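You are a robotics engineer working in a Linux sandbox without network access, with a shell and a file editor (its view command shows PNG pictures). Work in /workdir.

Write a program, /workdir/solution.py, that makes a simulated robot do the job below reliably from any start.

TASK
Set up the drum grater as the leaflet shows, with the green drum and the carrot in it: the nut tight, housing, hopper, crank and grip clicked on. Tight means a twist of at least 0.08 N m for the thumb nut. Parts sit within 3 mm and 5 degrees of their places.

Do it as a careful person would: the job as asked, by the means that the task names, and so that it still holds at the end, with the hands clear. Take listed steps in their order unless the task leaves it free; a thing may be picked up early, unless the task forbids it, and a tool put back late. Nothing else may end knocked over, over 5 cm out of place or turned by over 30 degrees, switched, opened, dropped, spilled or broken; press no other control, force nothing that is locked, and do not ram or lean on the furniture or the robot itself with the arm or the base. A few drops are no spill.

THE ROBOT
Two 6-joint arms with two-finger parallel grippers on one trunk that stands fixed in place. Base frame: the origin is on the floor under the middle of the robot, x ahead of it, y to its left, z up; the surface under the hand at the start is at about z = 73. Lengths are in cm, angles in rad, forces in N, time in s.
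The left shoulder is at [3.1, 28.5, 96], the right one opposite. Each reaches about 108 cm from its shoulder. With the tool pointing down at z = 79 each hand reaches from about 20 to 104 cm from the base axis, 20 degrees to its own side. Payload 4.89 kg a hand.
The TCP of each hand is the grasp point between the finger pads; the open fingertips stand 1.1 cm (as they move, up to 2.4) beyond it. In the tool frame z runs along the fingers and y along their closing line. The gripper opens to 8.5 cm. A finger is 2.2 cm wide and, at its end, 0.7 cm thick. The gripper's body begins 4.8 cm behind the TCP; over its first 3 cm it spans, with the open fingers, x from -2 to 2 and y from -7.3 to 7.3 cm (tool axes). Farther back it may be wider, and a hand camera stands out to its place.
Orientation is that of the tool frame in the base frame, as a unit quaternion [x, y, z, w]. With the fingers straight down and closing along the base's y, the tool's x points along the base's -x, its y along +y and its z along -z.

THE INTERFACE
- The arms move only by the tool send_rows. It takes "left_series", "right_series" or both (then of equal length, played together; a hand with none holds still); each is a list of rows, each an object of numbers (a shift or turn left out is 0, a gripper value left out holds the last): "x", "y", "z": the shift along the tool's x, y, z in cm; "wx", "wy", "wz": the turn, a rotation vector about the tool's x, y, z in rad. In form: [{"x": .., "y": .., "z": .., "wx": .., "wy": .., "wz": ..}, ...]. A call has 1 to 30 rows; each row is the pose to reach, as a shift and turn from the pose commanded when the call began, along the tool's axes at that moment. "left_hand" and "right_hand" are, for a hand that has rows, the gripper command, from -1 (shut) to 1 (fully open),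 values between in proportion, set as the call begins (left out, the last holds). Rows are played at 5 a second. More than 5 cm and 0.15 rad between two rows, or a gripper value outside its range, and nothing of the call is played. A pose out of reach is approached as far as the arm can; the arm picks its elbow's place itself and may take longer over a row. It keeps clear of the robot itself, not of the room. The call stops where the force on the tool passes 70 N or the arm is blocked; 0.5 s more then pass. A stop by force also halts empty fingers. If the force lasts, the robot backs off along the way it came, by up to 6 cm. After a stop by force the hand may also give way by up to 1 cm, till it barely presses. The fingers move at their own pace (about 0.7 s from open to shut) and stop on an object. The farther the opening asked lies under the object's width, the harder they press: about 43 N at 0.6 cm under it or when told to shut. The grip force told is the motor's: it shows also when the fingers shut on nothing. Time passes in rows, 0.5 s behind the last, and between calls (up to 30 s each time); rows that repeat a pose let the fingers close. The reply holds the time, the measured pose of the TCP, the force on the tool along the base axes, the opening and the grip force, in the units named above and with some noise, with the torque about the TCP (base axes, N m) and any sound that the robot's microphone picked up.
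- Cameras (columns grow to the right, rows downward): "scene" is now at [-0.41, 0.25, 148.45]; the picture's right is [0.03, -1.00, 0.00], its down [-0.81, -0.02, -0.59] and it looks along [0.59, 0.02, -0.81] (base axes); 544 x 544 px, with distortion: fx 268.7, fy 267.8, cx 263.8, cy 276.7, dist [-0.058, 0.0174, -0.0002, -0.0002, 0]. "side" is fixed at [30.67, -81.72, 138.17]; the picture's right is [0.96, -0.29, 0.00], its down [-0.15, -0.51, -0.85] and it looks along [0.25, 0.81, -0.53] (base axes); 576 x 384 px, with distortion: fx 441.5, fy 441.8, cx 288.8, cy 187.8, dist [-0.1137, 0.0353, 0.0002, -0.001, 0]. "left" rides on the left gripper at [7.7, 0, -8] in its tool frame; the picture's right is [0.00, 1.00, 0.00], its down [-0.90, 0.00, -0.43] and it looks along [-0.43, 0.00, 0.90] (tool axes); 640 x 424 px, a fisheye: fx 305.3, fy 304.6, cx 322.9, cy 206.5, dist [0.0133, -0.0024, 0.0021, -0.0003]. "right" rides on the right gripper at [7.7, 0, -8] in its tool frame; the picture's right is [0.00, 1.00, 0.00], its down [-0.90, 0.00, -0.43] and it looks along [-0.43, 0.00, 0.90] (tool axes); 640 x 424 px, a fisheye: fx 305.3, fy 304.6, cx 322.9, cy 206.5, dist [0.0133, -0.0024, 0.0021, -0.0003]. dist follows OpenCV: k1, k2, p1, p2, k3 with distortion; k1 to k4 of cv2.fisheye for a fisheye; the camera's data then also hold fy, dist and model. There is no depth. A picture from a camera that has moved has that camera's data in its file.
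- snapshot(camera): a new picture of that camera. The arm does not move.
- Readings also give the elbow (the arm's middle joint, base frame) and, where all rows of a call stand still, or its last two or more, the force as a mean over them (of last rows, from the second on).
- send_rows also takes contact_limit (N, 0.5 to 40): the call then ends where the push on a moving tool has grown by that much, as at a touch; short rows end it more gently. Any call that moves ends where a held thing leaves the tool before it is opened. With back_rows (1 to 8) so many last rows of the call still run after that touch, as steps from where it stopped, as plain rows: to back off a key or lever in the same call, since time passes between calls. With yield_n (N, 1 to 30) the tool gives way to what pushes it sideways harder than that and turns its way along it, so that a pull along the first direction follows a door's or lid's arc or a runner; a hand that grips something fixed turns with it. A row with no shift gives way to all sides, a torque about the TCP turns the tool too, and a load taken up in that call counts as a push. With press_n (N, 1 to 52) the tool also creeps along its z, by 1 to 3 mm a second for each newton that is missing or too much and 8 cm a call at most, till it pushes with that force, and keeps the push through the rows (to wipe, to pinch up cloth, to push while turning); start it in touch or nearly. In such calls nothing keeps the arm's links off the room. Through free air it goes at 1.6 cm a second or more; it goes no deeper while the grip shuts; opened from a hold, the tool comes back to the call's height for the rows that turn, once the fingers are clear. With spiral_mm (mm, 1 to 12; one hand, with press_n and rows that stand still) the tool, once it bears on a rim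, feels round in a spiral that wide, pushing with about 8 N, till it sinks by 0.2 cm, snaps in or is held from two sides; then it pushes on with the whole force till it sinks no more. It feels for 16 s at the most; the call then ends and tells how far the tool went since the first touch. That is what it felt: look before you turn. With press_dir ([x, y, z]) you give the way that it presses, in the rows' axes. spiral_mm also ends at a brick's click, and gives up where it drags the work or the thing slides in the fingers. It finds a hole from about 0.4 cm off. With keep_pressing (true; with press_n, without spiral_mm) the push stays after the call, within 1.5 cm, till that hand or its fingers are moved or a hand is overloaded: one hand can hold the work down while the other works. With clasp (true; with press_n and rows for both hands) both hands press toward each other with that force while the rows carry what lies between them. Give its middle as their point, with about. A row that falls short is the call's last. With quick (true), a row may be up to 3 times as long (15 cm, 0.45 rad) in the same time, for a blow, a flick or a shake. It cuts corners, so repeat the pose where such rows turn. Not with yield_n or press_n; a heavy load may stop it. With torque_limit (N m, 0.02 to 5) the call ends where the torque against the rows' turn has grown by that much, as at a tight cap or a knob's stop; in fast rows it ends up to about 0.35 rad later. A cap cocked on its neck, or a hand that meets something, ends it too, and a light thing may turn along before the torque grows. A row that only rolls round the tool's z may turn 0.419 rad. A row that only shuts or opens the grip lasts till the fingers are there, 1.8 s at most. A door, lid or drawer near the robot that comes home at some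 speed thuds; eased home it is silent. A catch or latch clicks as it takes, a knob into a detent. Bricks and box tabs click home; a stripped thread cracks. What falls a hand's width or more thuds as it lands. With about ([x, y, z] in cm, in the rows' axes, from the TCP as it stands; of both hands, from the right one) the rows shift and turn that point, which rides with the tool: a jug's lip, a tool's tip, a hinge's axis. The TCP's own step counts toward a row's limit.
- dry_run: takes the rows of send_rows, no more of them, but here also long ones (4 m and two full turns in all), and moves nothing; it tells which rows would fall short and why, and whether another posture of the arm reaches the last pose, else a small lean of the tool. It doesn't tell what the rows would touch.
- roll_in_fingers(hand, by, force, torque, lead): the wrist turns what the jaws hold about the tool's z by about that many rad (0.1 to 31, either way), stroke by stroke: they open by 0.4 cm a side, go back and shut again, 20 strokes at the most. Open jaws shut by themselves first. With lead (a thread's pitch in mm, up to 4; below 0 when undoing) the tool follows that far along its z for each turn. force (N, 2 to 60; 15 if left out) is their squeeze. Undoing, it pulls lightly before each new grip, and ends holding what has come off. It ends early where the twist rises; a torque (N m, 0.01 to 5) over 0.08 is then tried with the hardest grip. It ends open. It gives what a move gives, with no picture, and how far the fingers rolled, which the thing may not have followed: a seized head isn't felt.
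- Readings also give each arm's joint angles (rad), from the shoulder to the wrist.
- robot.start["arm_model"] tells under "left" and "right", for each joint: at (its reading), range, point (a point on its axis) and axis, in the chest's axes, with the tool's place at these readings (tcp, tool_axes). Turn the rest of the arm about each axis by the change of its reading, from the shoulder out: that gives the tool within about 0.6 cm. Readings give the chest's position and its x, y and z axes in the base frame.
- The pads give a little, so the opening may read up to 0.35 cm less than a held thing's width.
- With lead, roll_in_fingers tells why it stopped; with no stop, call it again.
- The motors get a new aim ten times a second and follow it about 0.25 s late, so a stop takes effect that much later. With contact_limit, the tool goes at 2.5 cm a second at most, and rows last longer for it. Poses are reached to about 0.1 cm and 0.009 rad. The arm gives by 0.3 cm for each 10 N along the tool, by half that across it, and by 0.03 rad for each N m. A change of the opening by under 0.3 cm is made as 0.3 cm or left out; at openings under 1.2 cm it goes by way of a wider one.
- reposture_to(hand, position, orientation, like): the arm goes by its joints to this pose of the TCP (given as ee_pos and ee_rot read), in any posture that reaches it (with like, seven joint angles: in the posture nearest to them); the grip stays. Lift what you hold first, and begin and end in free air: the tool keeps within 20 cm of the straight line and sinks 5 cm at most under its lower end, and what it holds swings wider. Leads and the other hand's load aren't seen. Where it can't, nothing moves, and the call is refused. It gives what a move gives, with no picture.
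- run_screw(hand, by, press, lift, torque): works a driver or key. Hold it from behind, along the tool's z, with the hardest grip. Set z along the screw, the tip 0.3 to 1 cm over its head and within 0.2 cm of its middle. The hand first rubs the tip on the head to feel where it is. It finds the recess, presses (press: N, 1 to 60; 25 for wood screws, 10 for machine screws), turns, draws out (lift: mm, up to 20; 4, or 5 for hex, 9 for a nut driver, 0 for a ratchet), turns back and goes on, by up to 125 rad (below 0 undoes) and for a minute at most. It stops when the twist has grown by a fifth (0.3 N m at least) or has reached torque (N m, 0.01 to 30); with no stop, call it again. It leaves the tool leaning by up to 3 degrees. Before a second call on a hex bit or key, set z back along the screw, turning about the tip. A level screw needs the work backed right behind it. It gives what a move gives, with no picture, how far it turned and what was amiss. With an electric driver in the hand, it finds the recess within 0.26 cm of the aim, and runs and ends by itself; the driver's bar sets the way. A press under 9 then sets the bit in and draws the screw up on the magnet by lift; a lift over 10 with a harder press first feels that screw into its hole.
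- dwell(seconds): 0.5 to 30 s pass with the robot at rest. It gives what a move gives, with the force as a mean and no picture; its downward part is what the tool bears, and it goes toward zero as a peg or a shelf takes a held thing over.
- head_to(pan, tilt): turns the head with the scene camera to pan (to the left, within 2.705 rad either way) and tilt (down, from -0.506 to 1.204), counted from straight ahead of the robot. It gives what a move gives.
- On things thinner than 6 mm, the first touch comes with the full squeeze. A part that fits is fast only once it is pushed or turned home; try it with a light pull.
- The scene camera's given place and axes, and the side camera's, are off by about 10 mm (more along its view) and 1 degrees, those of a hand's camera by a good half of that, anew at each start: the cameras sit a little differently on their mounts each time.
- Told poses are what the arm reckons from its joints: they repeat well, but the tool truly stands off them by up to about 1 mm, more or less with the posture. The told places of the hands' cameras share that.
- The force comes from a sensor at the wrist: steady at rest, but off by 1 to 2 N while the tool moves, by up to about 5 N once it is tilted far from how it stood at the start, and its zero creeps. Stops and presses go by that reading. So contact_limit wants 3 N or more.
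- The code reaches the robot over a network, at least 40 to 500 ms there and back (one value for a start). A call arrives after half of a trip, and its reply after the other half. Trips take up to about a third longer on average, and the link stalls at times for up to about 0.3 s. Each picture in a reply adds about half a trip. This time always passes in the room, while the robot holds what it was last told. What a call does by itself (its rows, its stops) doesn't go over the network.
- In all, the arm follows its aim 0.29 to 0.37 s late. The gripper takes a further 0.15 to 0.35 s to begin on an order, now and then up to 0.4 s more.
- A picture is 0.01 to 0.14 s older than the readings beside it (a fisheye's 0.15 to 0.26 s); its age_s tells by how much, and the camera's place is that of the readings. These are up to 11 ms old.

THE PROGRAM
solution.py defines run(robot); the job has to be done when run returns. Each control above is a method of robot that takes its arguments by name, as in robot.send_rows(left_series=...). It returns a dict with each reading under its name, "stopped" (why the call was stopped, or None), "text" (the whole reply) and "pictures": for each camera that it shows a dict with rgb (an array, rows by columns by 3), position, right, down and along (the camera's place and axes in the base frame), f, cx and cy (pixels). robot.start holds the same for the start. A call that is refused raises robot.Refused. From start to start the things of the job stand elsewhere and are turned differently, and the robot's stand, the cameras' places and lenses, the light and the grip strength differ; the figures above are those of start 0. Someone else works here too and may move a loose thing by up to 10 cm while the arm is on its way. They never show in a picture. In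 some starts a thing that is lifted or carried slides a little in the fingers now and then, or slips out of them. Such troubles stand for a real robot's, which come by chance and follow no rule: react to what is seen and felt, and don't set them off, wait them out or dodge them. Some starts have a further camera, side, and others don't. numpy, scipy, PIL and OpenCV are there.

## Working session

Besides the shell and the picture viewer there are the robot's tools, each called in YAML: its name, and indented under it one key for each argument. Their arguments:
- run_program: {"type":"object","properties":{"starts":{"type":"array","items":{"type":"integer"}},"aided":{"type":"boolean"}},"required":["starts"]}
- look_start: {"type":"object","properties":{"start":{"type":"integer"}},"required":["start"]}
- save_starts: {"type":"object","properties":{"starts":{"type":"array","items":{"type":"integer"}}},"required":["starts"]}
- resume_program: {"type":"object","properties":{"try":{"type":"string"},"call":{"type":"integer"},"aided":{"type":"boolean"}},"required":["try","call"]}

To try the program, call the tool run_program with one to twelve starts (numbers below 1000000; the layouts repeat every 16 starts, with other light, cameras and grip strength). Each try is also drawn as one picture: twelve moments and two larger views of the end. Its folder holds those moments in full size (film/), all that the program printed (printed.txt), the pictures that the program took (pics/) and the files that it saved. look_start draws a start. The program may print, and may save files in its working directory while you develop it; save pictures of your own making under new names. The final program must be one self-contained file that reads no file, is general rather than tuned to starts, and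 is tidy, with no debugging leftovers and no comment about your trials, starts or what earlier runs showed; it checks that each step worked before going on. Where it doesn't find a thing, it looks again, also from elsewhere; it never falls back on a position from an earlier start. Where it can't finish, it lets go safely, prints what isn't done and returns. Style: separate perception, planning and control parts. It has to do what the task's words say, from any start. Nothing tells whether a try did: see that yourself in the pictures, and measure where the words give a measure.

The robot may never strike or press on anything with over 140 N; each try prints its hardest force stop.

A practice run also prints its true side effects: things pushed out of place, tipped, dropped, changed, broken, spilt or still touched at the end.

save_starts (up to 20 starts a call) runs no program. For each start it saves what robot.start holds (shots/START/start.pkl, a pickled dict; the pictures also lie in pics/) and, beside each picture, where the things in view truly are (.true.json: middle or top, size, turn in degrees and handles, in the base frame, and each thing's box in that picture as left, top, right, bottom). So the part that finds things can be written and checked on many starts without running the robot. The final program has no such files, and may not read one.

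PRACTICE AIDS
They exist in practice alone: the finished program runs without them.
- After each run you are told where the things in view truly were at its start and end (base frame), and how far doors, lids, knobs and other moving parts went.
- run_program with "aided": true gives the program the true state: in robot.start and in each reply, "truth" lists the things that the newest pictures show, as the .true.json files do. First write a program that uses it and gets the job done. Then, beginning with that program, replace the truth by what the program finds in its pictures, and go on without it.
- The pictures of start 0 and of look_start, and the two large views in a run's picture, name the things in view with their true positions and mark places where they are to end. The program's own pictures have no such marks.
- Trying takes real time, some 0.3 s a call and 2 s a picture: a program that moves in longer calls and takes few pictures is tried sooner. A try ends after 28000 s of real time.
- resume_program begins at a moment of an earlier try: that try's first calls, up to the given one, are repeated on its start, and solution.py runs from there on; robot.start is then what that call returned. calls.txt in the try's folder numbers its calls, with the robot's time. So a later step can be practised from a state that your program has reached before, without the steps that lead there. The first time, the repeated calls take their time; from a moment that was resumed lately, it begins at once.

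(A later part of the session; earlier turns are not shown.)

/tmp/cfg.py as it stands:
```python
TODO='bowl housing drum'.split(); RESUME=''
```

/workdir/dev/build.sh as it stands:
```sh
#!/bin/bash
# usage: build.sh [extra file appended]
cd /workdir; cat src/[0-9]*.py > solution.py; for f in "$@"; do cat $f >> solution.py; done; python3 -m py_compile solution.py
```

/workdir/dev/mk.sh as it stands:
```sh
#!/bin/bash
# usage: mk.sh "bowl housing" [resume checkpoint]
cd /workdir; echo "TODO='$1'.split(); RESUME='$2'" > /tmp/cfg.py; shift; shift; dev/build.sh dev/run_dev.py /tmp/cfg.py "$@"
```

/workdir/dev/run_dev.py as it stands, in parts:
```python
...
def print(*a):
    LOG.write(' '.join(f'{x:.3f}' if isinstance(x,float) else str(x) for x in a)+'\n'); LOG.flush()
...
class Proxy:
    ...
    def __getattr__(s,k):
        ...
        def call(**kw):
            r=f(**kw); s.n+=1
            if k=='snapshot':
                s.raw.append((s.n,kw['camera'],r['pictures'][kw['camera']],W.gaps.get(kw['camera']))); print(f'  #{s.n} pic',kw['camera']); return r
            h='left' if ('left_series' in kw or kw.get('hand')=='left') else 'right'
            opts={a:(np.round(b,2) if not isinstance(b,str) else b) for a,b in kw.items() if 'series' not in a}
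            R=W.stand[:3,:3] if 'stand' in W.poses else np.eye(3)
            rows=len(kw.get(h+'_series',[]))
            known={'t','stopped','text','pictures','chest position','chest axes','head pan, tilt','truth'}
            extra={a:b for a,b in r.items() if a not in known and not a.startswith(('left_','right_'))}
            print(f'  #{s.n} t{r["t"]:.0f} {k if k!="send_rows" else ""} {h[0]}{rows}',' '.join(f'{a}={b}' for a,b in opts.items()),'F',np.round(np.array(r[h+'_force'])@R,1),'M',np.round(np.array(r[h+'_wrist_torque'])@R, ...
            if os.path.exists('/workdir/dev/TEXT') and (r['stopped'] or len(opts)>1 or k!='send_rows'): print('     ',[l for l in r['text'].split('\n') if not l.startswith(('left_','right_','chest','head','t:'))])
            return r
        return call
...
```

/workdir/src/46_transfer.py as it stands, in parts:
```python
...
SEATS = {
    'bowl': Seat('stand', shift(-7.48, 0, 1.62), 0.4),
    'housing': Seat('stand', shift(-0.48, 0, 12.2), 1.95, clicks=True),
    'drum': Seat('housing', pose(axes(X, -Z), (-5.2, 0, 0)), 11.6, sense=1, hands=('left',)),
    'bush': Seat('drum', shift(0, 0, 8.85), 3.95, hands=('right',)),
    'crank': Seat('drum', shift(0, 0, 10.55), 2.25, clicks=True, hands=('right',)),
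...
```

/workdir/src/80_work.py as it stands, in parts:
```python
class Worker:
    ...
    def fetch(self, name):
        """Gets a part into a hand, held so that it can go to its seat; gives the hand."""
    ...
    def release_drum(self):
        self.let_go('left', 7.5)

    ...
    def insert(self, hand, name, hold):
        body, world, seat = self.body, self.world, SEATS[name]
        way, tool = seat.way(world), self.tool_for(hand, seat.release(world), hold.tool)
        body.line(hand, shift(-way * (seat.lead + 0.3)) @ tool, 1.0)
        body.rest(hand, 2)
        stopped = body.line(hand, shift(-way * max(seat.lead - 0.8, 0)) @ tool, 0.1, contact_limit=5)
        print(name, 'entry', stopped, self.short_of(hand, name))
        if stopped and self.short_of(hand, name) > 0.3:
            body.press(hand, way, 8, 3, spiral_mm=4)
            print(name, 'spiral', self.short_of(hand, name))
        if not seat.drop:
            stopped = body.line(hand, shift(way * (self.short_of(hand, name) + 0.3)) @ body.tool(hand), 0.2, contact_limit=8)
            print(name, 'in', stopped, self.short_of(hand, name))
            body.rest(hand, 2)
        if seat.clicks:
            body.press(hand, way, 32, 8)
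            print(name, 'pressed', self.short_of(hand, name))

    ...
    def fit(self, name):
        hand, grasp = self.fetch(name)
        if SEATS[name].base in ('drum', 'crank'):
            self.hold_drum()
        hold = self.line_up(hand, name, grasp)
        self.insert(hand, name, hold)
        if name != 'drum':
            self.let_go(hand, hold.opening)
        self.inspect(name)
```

run_program:
  starts: [3,1]

```text
start 3: the program ran to its end; ended at 247 s after 117 calls; force stops 0; side effects: gr drum is still touched; picture: runs/007_start3/film.png
truly, at the start (base frame, cm): catch bowl middle [43.8, 6.9, 76.2], turned 33.0 degrees; green grating drum middle [54.9, 24.6, 78.2], turned 113.0 degrees; white bush middle [52.1, -27.2, 75.0], turned -88.0 degrees; carrot piece middle [61.4, 10.2, 76.0], turned -144.0 degrees; wooden pusher middle [70.8, -1.7, 78.4], turned 75.0 degrees; grater housing middle [47.1, -8.0, 77.0], turned 5.0 degrees; grater crank middle [56.9, -33.1, 76.4], turned -90.0 degrees; thumb nut middle [58.6, -18.1, 75.1], turned 31.0 degrees; black crank grip middle [43.1, -23.7, 75.3], turned -158.0 degrees; grater hopper middle [76.3, -19.9, 75.6], turned 82.0 degrees; grater stand middle [61.4, -2.5, 78.6], turned -90.0 degrees; yellow grating drum middle [45.4, 24.6, 78.2], turned 167.0 degrees; grey parts board middle [56.9, -2.0, 74.9], turned -90.0 degrees; grater leaflet middle [94.8, 20.5, 86.3], turned -91.0 degrees; stock pot lid middle [90.4, -55.0, 94.4], turned -78.0 degrees
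truly, at the end (base frame, cm): catch bowl middle [61.4, 0.4, 77.8], turned 5.0 degrees; green grating drum middle [61.4, -7.7, 86.3], turned 3.0 degrees; white bush middle [52.1, -27.2, 75.0], turned -88.0 degrees; carrot piece middle [61.4, 10.2, 76.0], turned -144.0 degrees; wooden pusher middle [70.8, -1.7, 78.4], turned 75.0 degrees; grater housing middle [61.4, -6.8, 88.0], turned -91.0 degrees; grater crank middle [56.9, -33.1, 76.4], turned -90.0 degrees; thumb nut middle [58.6, -18.1, 75.1], turned 31.0 degrees; black crank grip middle [43.1, -23.7, 75.3], turned -158.0 degrees; grater hopper middle [76.3, -19.9, 75.6], turned 82.0 degrees; grater stand middle [61.4, -2.5, 78.6], turned -90.0 degrees; grey parts board middle [56.9, -2.0, 74.9], turned -90.0 degrees; yellow grating drum middle [45.4, 24.6, 78.2], turned 168.0 degrees; grater leaflet middle [94.8, 20.5, 86.3], turned -91.0 degrees
real 288 cpu 42

start 1: the program ran to its end; ended at 276 s after 133 calls; force stops 0; side effects: gr drum is still touched; picture: runs/007_start1/film.png
truly, at the start (base frame, cm): catch bowl middle [38.6, 14.6, 76.2], turned -55.0 degrees; green grating drum middle [49.9, 29.6, 78.2], turned 107.0 degrees; white bush middle [53.0, -35.8, 75.0], turned 154.0 degrees; carrot piece middle [65.2, 38.8, 76.0], turned 52.0 degrees; wooden pusher middle [40.4, 4.3, 78.4], turned 62.0 degrees; grater housing middle [67.5, -8.3, 77.0], turned -145.0 degrees; grater crank middle [51.9, -28.1, 76.4], turned -90.0 degrees; thumb nut middle [71.8, 1.3, 73.9], turned -11.0 degrees; black crank grip middle [35.4, -18.8, 75.3], turned 102.0 degrees; grater hopper middle [52.2, -19.5, 76.0], turned 93.0 degrees; stock pot lid middle [85.4, -50.0, 94.4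], turned -78.0 degrees; grater stand middle [56.4, 2.5, 78.6], turned -90.0 degrees; stock pot middle [85.4, -50.0, 82.6], turned -78.0 degrees; grey parts board middle [51.9, 3.0, 74.9], turned -90.0 degrees; yellow grating drum middle [40.4, 29.6, 78.2], turned 169.0 degrees; grater leaflet middle [87.5, 24.6, 86.3], turned -92.0 degrees
truly, at the end (base frame, cm): catch bowl middle [56.5, 5.5, 77.8], turned -66.0 degrees; green grating drum middle [56.5, -2.7, 86.3], turned -176.0 degrees; white bush middle [53.0, -35.8, 75.0], turned 154.0 degrees; carrot piece middle [65.2, 38.8, 76.0], turned 52.0 degrees; wooden pusher middle [40.4, 4.3, 78.4], turned 62.0 degrees; grater housing middle [56.4, -1.8, 88.0], turned -89.0 degrees; grater crank middle [51.9, -28.1, 76.4], turned -90.0 degrees; thumb nut middle [71.8, 1.3, 73.9], turned -11.0 degrees; black crank grip middle [35.4, -18.8, 75.3], turned 102.0 degrees; grater hopper middle [52.2, -19.5, 76.0], turned 93.0 degrees; grater stand middle [56.4, 2.5, 78.6], turned -90.0 degrees; grey parts board middle [51.9, 3.0, 74.9], turned -90.0 degrees; yellow grating drum middle [40.4, 29.6, 78.2], turned 170.0 degrees; grater leaflet middle [87.5, 24.6, 86.3], turned -92.0 degrees
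real 323 cpu 47
```

```bash
cd /workdir && sed -n '/== bowl/,$p' runs/007_start3/log.txt | cut -c1-330
```

```text
== bowl after call 36
  #37 t88  r15  F [-0.2  0.2  0.6] M [-0.01 -0.03 -0.01] gap 8.530  {"right joints allow a turn about the tool's z of": [2.269, -3.665]}
  #38 pic right
  #39 t92  r14  F [-0.4  0.  -0.1] M [-0.   -0.05  0.01] gap 8.530  {"right joints allow a turn about the tool's z of": [4.189, -1.92]}
  #40 pic right
 examine bowl im0 q 0.850 moved [-0.025 -0.012 -0.042] [ 0.2 -0.1  0. ] at [-13.89 -17.6   -0.01]
  #41 t95  r7 right_hand=-0.39 F [ 0.2 -0.4 -0.5] M [ 0.05  0.05 -0.03] gap 2.600  {"right joints allow a turn about the tool's z of": [3.84, -2.094]}
  #42 pic right
 confirm bowl im2 q 0.780 moved [ 0.001  0.008 -0.017] [0. 0. 0.] at [-13.89 -17.59  -0.02]
  #43 t97  r2  F [ 0.6 -0.3 -0.7] M [ 0.04  0.09 -0.01] gap 2.600  {"right joints allow a turn about the tool's z of": [3.84, -2.094]}
  #44 t99  r9 contact_limit=8 F [ 0.5  0.1 -0.6] M [-0.03  0.09  0.02] gap 2.600  {"right joints allow a turn about the tool's z of": [3.84, -2.269]}
  #45 t101  r3 right_hand=-1.0 F [ 0.7  0.5 -0.5] M [-0.06  0.09  0.03] gap 0.430  {"right joints allow a turn about the tool's z of": [3.84, -2.269]}
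  #46 t103  r4  F [ 0.1  0.1 -1.7] M [-0.04  0.07  0.01] gap 0.430  {"right joints allow a turn about the tool's z of": [3.84, -2.269]}
  #47 pic right
 held bowl im3 q 0.430 moved [-0.104  0.051  0.069] [-0.   0.6  0. ] at [-14.02 -17.56   4.06]
  #48 t105  r6  F [ 0.4 -0.1 -0.6] M [0.04 0.05 0.01] gap 0.430  {"right joints allow a turn about the tool's z of": [3.491, -2.443]}
  #49 pic right
 held bowl im4 q 0.550 moved [-0.006  0.061  0.016] [-0.1 -0.1 -0. ] at [-7.4   0.11  6.96]
 fitted stand im5 q 0.630 moved [-0.013  0.017 -0.036] [-0.1 -0.  -0. ] at [ 0. -0.  0.]
  #50 t107  r4  F [ 0.1 -0.1 -0.4] M [ 0.06 -0.    0.  ] gap 0.430  {"right joints allow a turn about the tool's z of": [3.491, -2.443]}
  #51 pic right
 held bowl im6 q 0.560 moved [ 0.016 -0.018 -0.006] [-0.1  0.   0. ] at [-7.54 -0.05  4.1 ]
 fitted stand im7 q 0.610 moved [-0.008 -0.014 -0.024] [-0. -0. -0.] at [0. 0. 0.]
  #52 t109  r3  F [ 0.1 -0.4 -0.1] M [ 0.1  -0.02 -0.01] gap 0.430  {"right joints allow a turn about the tool's z of": [3.491, -2.443]}
  #53 t110  r2  F [ 0.1 -0.7 -0.3] M [ 0.13  0.   -0.01] gap 0.430  {"right joints allow a turn about the tool's z of": [3.491, -2.443]}
  #54 t112  r8 contact_limit=5 F [ 0.  -0.4  2.9] M [ 0.1   0.04 -0.01] gap 0.430  {"right joints allow a turn about the tool's z of": [3.491, -2.443]}
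bowl entry None 0.095
  #55 t114  r3 contact_limit=8 F [ 0.3 -0.3  1.2] M [ 0.13  0.09 -0.03] gap 0.430 stopped in row 3 (right hand): the force on the tool changed by as much as was asked; the commanded pose now lies on the row's line, as far along as the tool got {"right joints allow a turn about the tool's z of": [3.491, -2.443], 'stopped in row 3
      ["right joints allow a turn about the tool's z of: [3.491, -2.443]", "stopped in row 3 (right hand): the force on the tool changed by as much as was asked; the commanded pose now lies on the row's line, as far along as the tool got"]
bowl in stopped in row 3 (right hand): the force on the tool changed by as much as was asked; the commanded pose now lies on the row's line, as far along as the tool got 0.096
  #56 t115  r2  F [ 0.7 -0.3  0.4] M [ 0.09  0.09 -0.01] gap 0.430  {"right joints allow a turn about the tool's z of": [3.491, -2.443]}
  #57 t117  r3 right_hand=-0.53 F [ 0.6 -0.2  0.1] M [ 0.08  0.07 -0.01] gap 2.000  {"right joints allow a turn about the tool's z of": [3.491, -2.443]}
  #58 t118  r5  F [ 0.2 -0.3 -0.2] M [ 0.06  0.01 -0.01] gap 2.000  {"right joints allow a turn about the tool's z of": [3.491, -2.443]}
  #59 t122  r11  F [-1.2 -0.7  1.7] M [ 0.02 -0.19 -0.07] gap 2.000  {"right joints allow a turn about the tool's z of": [2.618, -3.316]}
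  #60 pic right
  #61 t126  r14  F [-0.2 -0.5  0.8] M [ 0.1  -0.11 -0.02] gap 2.000  {"right joints allow a turn about the tool's z of": [4.014, -1.92]}
  #62 pic right
 fitted bowl im8 q 0.800 moved [ 0.053 -0.057 -0.062] [ 0.2 -0.3 -0. ] at [-7.42 -0.05  1.65]
bowl inspected 0.798 [ 0.057 -0.055  0.027] [ 0.277  0.016 -0.   ]
== housing after call 62
  #63 t132  r13  F [ 0.2 -0.3  0.4] M [0.06 0.05 0.  ] gap 2.000  {"right joints allow a turn about the tool's z of": [2.269, -3.665]}
  #64 pic right
  #65 t136  r14  F [ 0.2  0.3 -0.2] M [-0.04  0.02  0.01] gap 2.000  {"right joints allow a turn about the tool's z of": [4.189, -1.745]}
  #66 pic right
 examine housing im10 q 0.740 moved [ 0.008 -0.032 -0.054] [-0.5 -0.3  0.3] at [ -0.51 -14.7    2.99]
  #67 t143  r28 right_hand=0.45 F [-0.4 -0.8  0.7] M [ 0.15 -0.14 -0.03] gap 6.200  {"right joints allow a turn about the tool's z of": [1.92, -4.189]}
  #68 pic right
 confirm housing im12 q 0.680 moved [ 0.019 -0.014  0.002] [ 0.4  0.1 -0. ] at [ -0.49 -14.72   2.99]
  #69 t144  r2  F [-0.5 -0.9  0.4] M [ 0.18 -0.11 -0.05] gap 6.200  {"right joints allow a turn about the tool's z of": [1.92, -4.189]}
  #70 t147  r9 contact_limit=8 F [-0.4 -0.7  0.4] M [ 0.14 -0.1  -0.03] gap 6.200  {"right joints allow a turn about the tool's z of": [1.745, -4.189]}
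  #71 t149  r3 right_hand=-1.0 F [-0.5 -0.2  0.4] M [ 0.09 -0.14  0.02] gap 4.000  {"right joints allow a turn about the tool's z of": [1.745, -4.189]}
  #72 t150  r4  F [-0.6 -0.8 -2.3] M [ 0.13 -0.27 -0.04] gap 4.000  {"right joints allow a turn about the tool's z of": [1.745, -4.189]}
  #73 pic right
 held housing im13 q 0.740 moved [ 0.006 -0.019  0.003] [ 0.2 -0.2 -0.1] at [ -0.48 -14.75   6.85]
  #74 t158  r30  F [ 0.3  0.7 -3.8] M [-0.18  0.11 -0.01] gap 4.000  {"right joints allow a turn about the tool's z of": [5.236, -0.698]}
  #75 t160  r7  F [-0.8  0.2 -4.1] M [-0.18 -0.04  0.06] gap 4.000  {"right joints allow a turn about the tool's z of": [5.934, 0.0]}
  #76 pic right
 held housing im14 q 0.780 moved [-0.036  0.13  -0.063] [0.  0.1 0. ] at [-0.47  0.15 19.05]
 fitted stand im15 q 0.000 moved [ 0.015 -0.036  0.028] [ 0. -0. -0.] at [0. 0. 0.]
  #77 t162  r3  F [-0.5  0.4 -3.9] M [-0.18 -0.01  0.06] gap 4.000  {"right joints allow a turn about the tool's z of": [5.934, 0.0]}
  #78 pic right
 held housing im16 q 0.780 moved [-0.019 -0.007  0.024] [-0.4 -0.1  0. ] at [-0.55  0.02 16.17]
 fitted stand im17 q 0.420 moved [ 0.004 -0.014  0.023] [ 0.  0. -0.] at [0. 0. 0.]
  #79 t163  r3  F [-0.3  0.4 -3.5] M [-0.13  0.01  0.04] gap 4.000  {"right joints allow a turn about the tool's z of": [5.934, 0.0]}
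  #80 t164  r2  F [-0.8  0.3 -3.4] M [-0.11 -0.05  0.1 ] gap 4.000  {"right joints allow a turn about the tool's z of": [5.934, 0.0]}
  #81 t168  r13 contact_limit=5 F [-0.3 -0.1 -3.7] M [-0.11 -0.    0.03] gap 4.000  {"right joints allow a turn about the tool's z of": [5.934, 0.0]}
housing entry None 1.182
  #82 t170  r9 contact_limit=8 F [-0.   0.5 -2.6] M [-0.15 -0.02  0.  ] gap 4.000 stopped in row 9 (right hand): the force on the tool changed by as much as was asked; the commanded pose now lies on the row's line, as far along as the tool got {"right joints allow a turn about the tool's z of": [5.934, 0.0], 'stopped in row 9 (r
      ["right joints allow a turn about the tool's z of: [5.934, 0.0]", "stopped in row 9 (right hand): the force on the tool changed by as much as was asked; the commanded pose now lies on the row's line, as far along as the tool got"]
housing in stopped in row 9 (right hand): the force on the tool changed by as much as was asked; the commanded pose now lies on the row's line, as far along as the tool got 0.202
  #83 t171  r2  F [-0.3  0.9 -3.3] M [-0.13 -0.02  0.04] gap 4.000  {"right joints allow a turn about the tool's z of": [5.934, 0.0]}
  #84 t174  r8 press_n=32 press_dir=[0.7  0.   0.71] F [-0.4 -0.9 27.4] M [-0.59 -0.07  0.07] gap 4.000  {"right joints allow a turn about the tool's z of": [5.934, 0.0], 'heard': 'snap'}
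      ["right joints allow a turn about the tool's z of: [5.934, 0.0]", 'heard: snap']
housing pressed -0.052
  #85 t176  r3 right_hand=0.31 F [-0.2  0.2 -1.2] M [-0.17  0.01  0.03] gap 5.520  {"right joints allow a turn about the tool's z of": [5.934, 0.0]}
  #86 t178  r5  F [-0.9  0.3 -1.7] M [-0.22 -0.08  0.07] gap 5.520  {"right joints allow a turn about the tool's z of": [5.934, 0.0]}
  #87 t185  r30  F [-1.2 -0.5  1.7] M [-0.01 -0.18 -0.08] gap 5.520  {"right joints allow a turn about the tool's z of": [2.793, -3.142]}
  #88 t187  r1  F [-1.5 -0.2  1.9] M [-0.06 -0.22 -0.11] gap 5.520  {"right joints allow a turn about the tool's z of": [2.793, -3.142]}
  #89 pic right
  #90 t190  r11  F [-0.4 -0.5 -0.3] M [ 0.11 -0.06 -0.01] gap 5.520  {"right joints allow a turn about the tool's z of": [4.189, -1.745]}
  #91 pic right
 fitted housing im18 q 0.710 moved [0.052 0.022 0.043] [ 0.7 -0.1 -0.2] at [-0.44  0.   12.19]
housing inspected 0.711 [ 0.035  0.003 -0.009] [ 0.029 -0.012 -0.453]
== drum after call 91
  #92 t196  r12  F [-0.4  0.7  0.2] M [-0.1  -0.04 -0.  ] gap 5.520  {"right joints allow a turn about the tool's z of": [3.491, -2.618]}
  #93 t199  l11  F [ 0.5 -0.1  0.5] M [0.03 0.07 0.04] gap 8.530  {"left joints allow a turn about the tool's z of": [1.745, -4.189]}
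  #94 pic left
  #95 t203  l14  F [-0.2 -0.3  0.7] M [ 0.06 -0.02 -0.01] gap 8.530  {"left joints allow a turn about the tool's z of": [3.665, -2.269]}
  #96 pic left
 examine drum im20 q 0.640 moved [-0.024 -0.058  0.032] [-1.5 -0.1 -0.2] at [-37.97  -6.52   4.02]
  #97 t208  l17 left_hand=0.87 F [ 0.8 -0.   0.5] M [0.04 0.08 0.  ] gap 8.040  {"left joints allow a turn about the tool's z of": [1.396, -4.538]}
  #98 pic left
 confirm drum im22 q 0.680 moved [0.005 0.004 0.008] [-0.2  0.1 -0. ] at [-37.96  -6.51   4.04]
  #99 t209  l2  F [ 0.2 -0.4  0.6] M [0.09 0.04 0.01] gap 8.040  {"left joints allow a turn about the tool's z of": [1.396, -4.538]}
  #100 t212  l9 contact_limit=8 F [ 0.8 -0.   0.8] M [0.03 0.11 0.01] gap 8.040  {"left joints allow a turn about the tool's z of": [1.396, -4.538]}
  #101 t214  l3 left_hand=-1.0 F [0.7 0.3 0.9] M [-0.02  0.11  0.  ] gap 5.640  {"left joints allow a turn about the tool's z of": [1.396, -4.538]}
  #102 t216  l4  F [ 0.5 -0.4 -0.4] M [ 0.11  0.11 -0.04] gap 5.640  {"left joints allow a turn about the tool's z of": [1.396, -4.538]}
  #103 pic left
 held drum im23 q 0.570 moved [0.012 0.015 0.014] [ 0. -0.  0.] at [-38.03  -6.52   8.03]
  #104 t218  l6  F [-0.2 -0.4 -0.7] M [ 0.08  0.02 -0.  ] gap 5.640  {"left joints allow a turn about the tool's z of": [1.571, -4.363]}
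  #105 pic left
 held drum im24 q 0.640 moved [ 0.001  0.001 -0.014] [ 0.  -0.1 -0. ] at [-22.16   0.2   12.11]
 fitted housing im25 q 0.000 moved [0. 0. 0.] [0. 0. 0.] at [-0.44  0.   12.19]
  #106 t220  l3  F [ 0.1 -0.3 -0.1] M [0.08 0.04 0.02] gap 5.640  {"left joints allow a turn about the tool's z of": [1.745, -4.363]}
  #107 pic left
 held drum im26 q 0.630 moved [ 0.009  0.024 -0.006] [0.1 0.3 0.1] at [-19.28   0.21  12.27]
 fitted housing im27 q 0.000 moved [0. 0. 0.] [0. 0. 0.] at [-0.44  0.   12.19]
  #108 t222  l3  F [-0.1  0.1 -0.1] M [0.02 0.02 0.03] gap 5.640  {"left joints allow a turn about the tool's z of": [1.745, -4.189]}
  #109 t223  l2  F [-0.2  0.3 -0.4] M [-0.    0.02  0.03] gap 5.640  {"left joints allow a turn about the tool's z of": [1.745, -4.189]}
  #110 t226  l12 contact_limit=5 F [ 0.2  0.1 -0.4] M [0.02 0.06 0.  ] gap 5.640  {"left joints allow a turn about the tool's z of": [1.745, -4.189]}
drum entry None 10.751
  #111 t233  l30 contact_limit=8 F [-0.4 -0.   0.9] M [-0.01 -0.    0.01] gap 5.640  {"left joints allow a turn about the tool's z of": [1.745, -4.189]}
  #112 t239  l27 contact_limit=8 F [-1.5  0.6  0.7] M [-0.05  0.   -0.03] gap 5.640 stopped in row 27 (left hand): the force on the tool changed by as much as was asked; the commanded pose now lies on the row's line, as far along as the tool got {"left joints allow a turn about the tool's z of": [1.92, -4.189], 'stopped in row 2
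      ["left joints allow a turn about the tool's z of: [1.92, -4.189]", "stopped in row 27 (left hand): the force on the tool changed by as much as was asked; the commanded pose now lies on the row's line, as far along as the tool got"]
drum in stopped in row 27 (left hand): the force on the tool changed by as much as was asked; the commanded pose now lies on the row's line, as far along as the tool got -0.010
  #113 t240  l2  F [-0.9  0.5  0.4] M [-0.07 -0.02 -0.02] gap 5.640  {"left joints allow a turn about the tool's z of": [1.92, -4.189]}
  #114 t244  r11  F [-0.8 -0.7  1.9] M [ 0.02 -0.13 -0.06] gap 5.520  {"right joints allow a turn about the tool's z of": [2.793, -3.142]}
  #115 pic right
  #116 t247  r11  F [-0.2 -0.9  0.5] M [ 0.16 -0.08 -0.04] gap 5.520  {"right joints allow a turn about the tool's z of": [4.189, -1.745]}
  #117 pic right
 fitted drum im28 q 0.650 moved [-0.033  0.007  0.011] [ 0.1 -0.1  0. ] at [-5.67  0.04 12.15]
drum inspected 0.650 [ 0.045 -0.004 -0.024] [-0.11   0.247 -0.177]
== end after call 117
```

View /workdir/runs/007_start3/ov1.png

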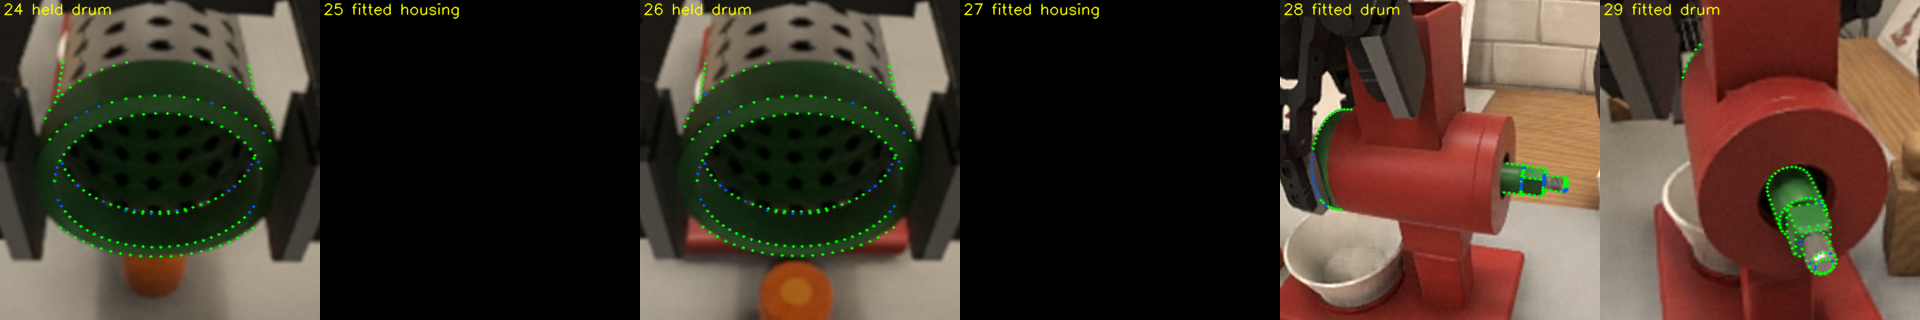

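```bash
cd /workdir && python3 - <<'E'
p='dev/run_dev.py'; s=open(p).read()
s=s.replace("not a.startswith(('left_','right_'))}","not a.startswith(('left','right','stopped'))}")
s=s.replace("r['stopped'] or '',extra or '')","(r['stopped'] or '').replace('the force on the tool changed by as much as was asked','TOUCH').split('; the commanded')[0],extra or '')")
s=s.replace("""and (r['stopped'] or len(opts)>1 or k!='send_rows'): print('     ',[l for l in r['text'].split('\\n') if not l.startswith(('left_','right_','chest','head','t:'))])""","""and ('spiral_mm' in opts or k!='send_rows'): print('     ',[l for l in r['text'].split('\\n') if not l.startswith(('left','right','chest','head','t:'))])""")
open(p,'w').write(s)
p='src/80_work.py'; s=open(p).read()
s=s.replace("'entry', stopped,","'entry', bool(stopped),").replace("'in', stopped,","'in', bool(stopped),")
s=s.replace("""        hand, grasp = self.fetch(name)
        if SEATS[name].base in ('drum', 'crank'):
""","""        if self.world.held['left'] and SEATS[name].base not in ('drum', 'crank'):
            self.release_drum()
        hand, grasp = self.fetch(name)
        if SEATS[name].base in ('drum', 'crank'):
""")
open(p,'w').write(s)
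E
dev/mk.sh "bush crank" /workdir/runs/007_start3/ck_end.pkl
```

```text
(no output)
```

resume_program:
  try: "007_start3"
  call: 117

```text
start 3: the program ran to its end; ended at 354 s after 53 calls; force stops 0; side effects: gr drum is still touched; picture: runs/008_start3/film.png
truly, at the start (base frame, cm): catch bowl middle [43.8, 6.9, 76.2], turned 33.0 degrees; green grating drum middle [54.9, 24.6, 78.2], turned 113.0 degrees; white bush middle [52.1, -27.2, 75.0], turned -88.0 degrees; carrot piece middle [61.4, 10.2, 76.0], turned -144.0 degrees; wooden pusher middle [70.8, -1.7, 78.4], turned 75.0 degrees; grater housing middle [47.1, -8.0, 77.0], turned 5.0 degrees; grater crank middle [56.9, -33.1, 76.4], turned -90.0 degrees; thumb nut middle [58.6, -18.1, 75.1], turned 31.0 degrees; black crank grip middle [43.1, -23.7, 75.3], turned -158.0 degrees; grater hopper middle [76.3, -19.9, 75.6], turned 82.0 degrees; grater stand middle [61.4, -2.5, 78.6], turned -90.0 degrees; yellow grating drum middle [45.4, 24.6, 78.2], turned 167.0 degrees; grey parts board middle [56.9, -2.0, 74.9], turned -90.0 degrees; grater leaflet middle [94.8, 20.5, 86.3], turned -91.0 degrees; stock pot lid middle [90.4, -55.0, 94.4], turned -78.0 degrees
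truly, at the end (base frame, cm): catch bowl middle [61.4, 0.9, 77.8], turned 5.0 degrees; green grating drum middle [61.4, -7.3, 86.3], turned -12.0 degrees; white bush middle [61.4, -10.9, 86.3], turned -176.0 degrees; carrot piece middle [61.4, 10.2, 76.0], turned -144.0 degrees; wooden pusher middle [70.8, -1.7, 78.4], turned 75.0 degrees; grater housing middle [61.4, -6.3, 88.0], turned -90.0 degrees; grater crank middle [61.4, -13.1, 83.2], turned -12.0 degrees; thumb nut middle [58.6, -18.1, 75.1], turned 31.0 degrees; black crank grip middle [43.1, -23.7, 75.3], turned -158.0 degrees; grater hopper middle [76.4, -20.0, 75.6], turned 83.0 degrees; grater stand middle [61.4, -2.1, 78.6], turned -90.0 degrees; grey parts board middle [56.9, -2.0, 74.9], turned -90.0 degrees; yellow grating drum middle [45.4, 24.6, 78.2], turned 168.0 degrees; grater leaflet middle [94.8, 20.5, 86.3], turned -91.0 degrees
real 195 cpu 10
```

```bash
cd /workdir && cat runs/008_start3/log.txt | cut -c1-330
```

```text
== bush after call 117
  #118 t254  r16  F [ 0.  -0.3  0.3] M [ 0.04  0.   -0.01] gap 5.520  
  #119 pic right
  #120 t258  r15  F [-0.   0.6  0.7] M [-0.08 -0.02  0.01] gap 5.520  
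  #121 pic right
 examine bush im0 q 0.780 moved [-0.003 -0.064  0.018] [-0.7  0.3  0. ] at [20.2  -9.21 -0.03]
  #122 t260  r4 right_hand=0.27 F [-0.5  0.3  0. ] M [-0.04 -0.08 -0.03] gap 5.520  
  #123 pic right
 confirm bush im2 q 0.730 moved [-0.005 -0.002  0.004] [ 0. -0. -0.] at [20.19 -9.21 -0.03]
  #124 t262  r2  F [0.1 0.6 0.2] M [-0.09  0.02  0.  ] gap 5.520  
  #125 t264  r9 contact_limit=8 F [0.4 0.1 0.4] M [-0.    0.06 -0.02] gap 5.520  
  #126 t266  r3 right_hand=-1.0 F [0.1 0.1 0.3] M [-0.    0.   -0.02] gap 3.080  
  #127 t268  r4  F [-0.2  0.4  0. ] M [-0.05 -0.02 -0.02] gap 3.080  
  #128 pic right
 held bush im3 q 0.580 moved [-0.002  0.023 -0.049] [0.1 0.6 0. ] at [20.14 -9.13  3.95]
  #129 t274  r22  F [-3.  -2.3  1.8] M [ 0.14 -0.31 -0.24] gap 3.040  
  #130 pic right
 held bush im4 q 0.700 moved [ 0.033  0.064 -0.132] [-0.  -0.7 -0.3] at [12.22 -0.01 11.94]
 fitted housing im5 q 0.760 moved [ 0.03   0.005 -0.044] [0.1 0.1 0.1] at [-0.42  0.01 12.15]
 fitted drum im6 q 0.530 moved [ 0.061 -0.027 -0.105] [ 0.5 -0.1 -0. ] at [-5.62  0.02 12.04]
  #131 t276  r4  F [-2.6 -1.9  1.7] M [ 0.15 -0.31 -0.2 ] gap 3.040  
  #132 pic right
 held bush im7 q 0.700 moved [-0.005 -0.036 -0.005] [0.  0.2 0.3] at [ 9.12 -0.11 12.03]
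 fitted housing im8 q 0.770 moved [ 0.003 -0.011  0.003] [0.  0.2 0.1] at [-0.42 -0.   12.15]
 fitted drum im9 q 0.590 moved [-0.002 -0.01   0.001] [0.3 0.2 0.1] at [-5.62 -0.   12.06]
  #133 t277  r3  F [-2.8 -2.2  2. ] M [ 0.16 -0.31 -0.23] gap 3.040  
  #134 t279  r2  F [-2.7 -1.6  1.7] M [ 0.15 -0.29 -0.14] gap 3.040  
  #135 t282  r13 contact_limit=5 F [-2.5 -2.3  1.7] M [ 0.16 -0.29 -0.25] gap 3.040  
bush entry False 3.143
  #136 t287  r19 contact_limit=8 F [ 2.9 -0.8  1.9] M [ 0.16 -0.31 -0.29] gap 3.040  
bush in False -0.106
  #137 t288  r2  F [ 2.9 -1.   1.6] M [ 0.16 -0.29 -0.32] gap 3.040  
  #138 t290  r3 right_hand=0.12 F [-3.  -2.1  1.6] M [ 0.16 -0.25 -0.22] gap 4.760  
  #139 t292  r5  F [-3.6 -1.8  1.4] M [ 0.14 -0.22 -0.18] gap 4.760  
  #140 t298  r23  F [-0.7 -0.6  0.7] M [ 0.07 -0.1  -0.06] gap 4.760  
  #141 pic right
  #142 t301  r11  F [-0.3 -0.1 -0. ] M [ 0.06 -0.07  0.01] gap 4.760  
  #143 pic right
 fitted bush im10 q 0.840 moved [ 0.198 -0.045  0.097] [0.  3.3 1.3] at [ 3.32 -0.07 12.16]
bush inspected 0.837 [-0.14  -0.018  0.093] [-1.062  3.6   -0.   ]
== crank after call 143
  #144 t307  r17  F [-0.4  0.3  0.6] M [-0.04 -0.06 -0.03] gap 4.760  
  #145 pic right
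  #146 t310  r14  F [ 0.  -0.2  0.4] M [ 0.04 -0.02  0.01] gap 4.760  
  #147 pic right
 examine crank im12 q 0.640 moved [ 0.029 -0.057  0.032] [ 1.6  0.7 -0.2] at [23.04 -4.42  0.82]
  #148 t314  r8 right_hand=-0.02 F [-0.7  0.4  0.8] M [-0.07  0.01 -0.07] gap 4.160  
  #149 pic right
 confirm crank im14 q 0.800 moved [-0.04   0.017 -0.054] [-0.  0.  0.] at [23.   -4.41  0.77]
  #150 t315  r2  F [-1.7  0.5  0.4] M [-0.09 -0.16 -0.07] gap 4.160  
  #151 t318  r9 contact_limit=8 F [-1.7  0.1  0.5] M [-0.04 -0.13 -0.02] gap 4.160  
  #152 t320  r3 right_hand=-1.0 F [-1.8 -0.2  0.7] M [ 0.02 -0.15  0.01] gap 1.960  
  #153 t321  r4  F [-1.1  0.5 -0.3] M [-0.11 -0.11 -0.09] gap 1.960  
  #154 pic right
 held crank im15 q 0.810 moved [-0.02  -0.026 -0.029] [-0.1  0.3 -0.1] at [22.97 -4.41  4.71]
  #155 t326  r18  F [-0.9 -1.6  0.2] M [ 0.21 -0.17 -0.13] gap 1.960  
  #156 pic right
 held crank im16 q 0.530 moved [ 0.193  0.    -0.157] [ 0.  -2.1  0.1] at [12.23 -0.12 11.79]
 fitted housing im17 q 0.800 moved [ 0.012 -0.01   0.048] [ 0. -0.  0.] at [-0.41 -0.01 12.2 ]
 fitted drum im18 q 0.000 moved [0.012 0.032 0.109] [-0. -0.  0.] at [-5.61  0.03 12.17]
  #157 t328  r4  F [-1.4 -0.9  0.6] M [ 0.17 -0.24 -0.05] gap 1.960  
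  #158 pic right
 held crank im19 q 0.540 moved [ 0.033 -0.009 -0.031] [-0.  -0.3  0.2] at [ 9.22 -0.11 12.08]
 fitted housing im20 q 0.770 moved [-0.005  0.017 -0.   ] [ 0.1 -0.   0. ] at [-0.41  0.01 12.2 ]
 fitted drum im21 q 0.000 moved [-0.004 -0.01  -0.006] [-0.1 -0.   0. ] at [-5.61  0.01 12.16]
  #159 t330  r3  F [-0.7 -1.7  0.8] M [ 0.22 -0.21 -0.17] gap 1.960  
  #160 t331  r2  F [-0.8 -1.7  1.4] M [ 0.22 -0.29 -0.16] gap 1.960  
  #161 t334  r13 contact_limit=5 F [-0.9 -1.2  0.6] M [ 0.2 -0.2 -0.1] gap 1.960  
crank entry False 1.491
  #162 t337  r10 contact_limit=8 F [-0.6 -1.2 -0.1] M [ 0.18 -0.2  -0.09] gap 1.960 stopped in row 10 (right hand): TOUCH 
crank in True 0.214
  #163 t339  r2  F [-0.7 -1.2  0.4] M [ 0.2  -0.25 -0.08] gap 1.960  
  #164 t341  r8 press_n=32 press_dir=[-0.48  0.01  0.88] F [28.  -2.6  2.7] M [ 0.14 -0.49 -0.04] gap 1.960  {'heard': 'pop'}
crank pressed 0.064
  #165 t343  r3 right_hand=-0.16 F [10.8 -4.9  1.8] M [ 0.15 -0.28  0.17] gap 3.770  
  #166 t345  r5  F [-0.8 -1.2  0.8] M [ 0.18 -0.21 -0.11] gap 3.560  
  #167 t350  r19  F [-1.2 -0.6  1.7] M [ 0.01 -0.17 -0.1 ] gap 3.560  
  #168 pic right
  #169 t354  r14  F [-0.3 -1.2  0.7] M [ 0.19 -0.11 -0.07] gap 3.560  
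  #170 pic right
 fitted crank im22 q 0.500 moved [ 0.354 -0.068  0.046] [-1.1 -1.   1.4] at [ 4.6  -0.01 12.15]
crank inspected 0.501 [-0.186 -0.09   0.035] [-1.31  -3.26  -1.088]
== end after call 170
```

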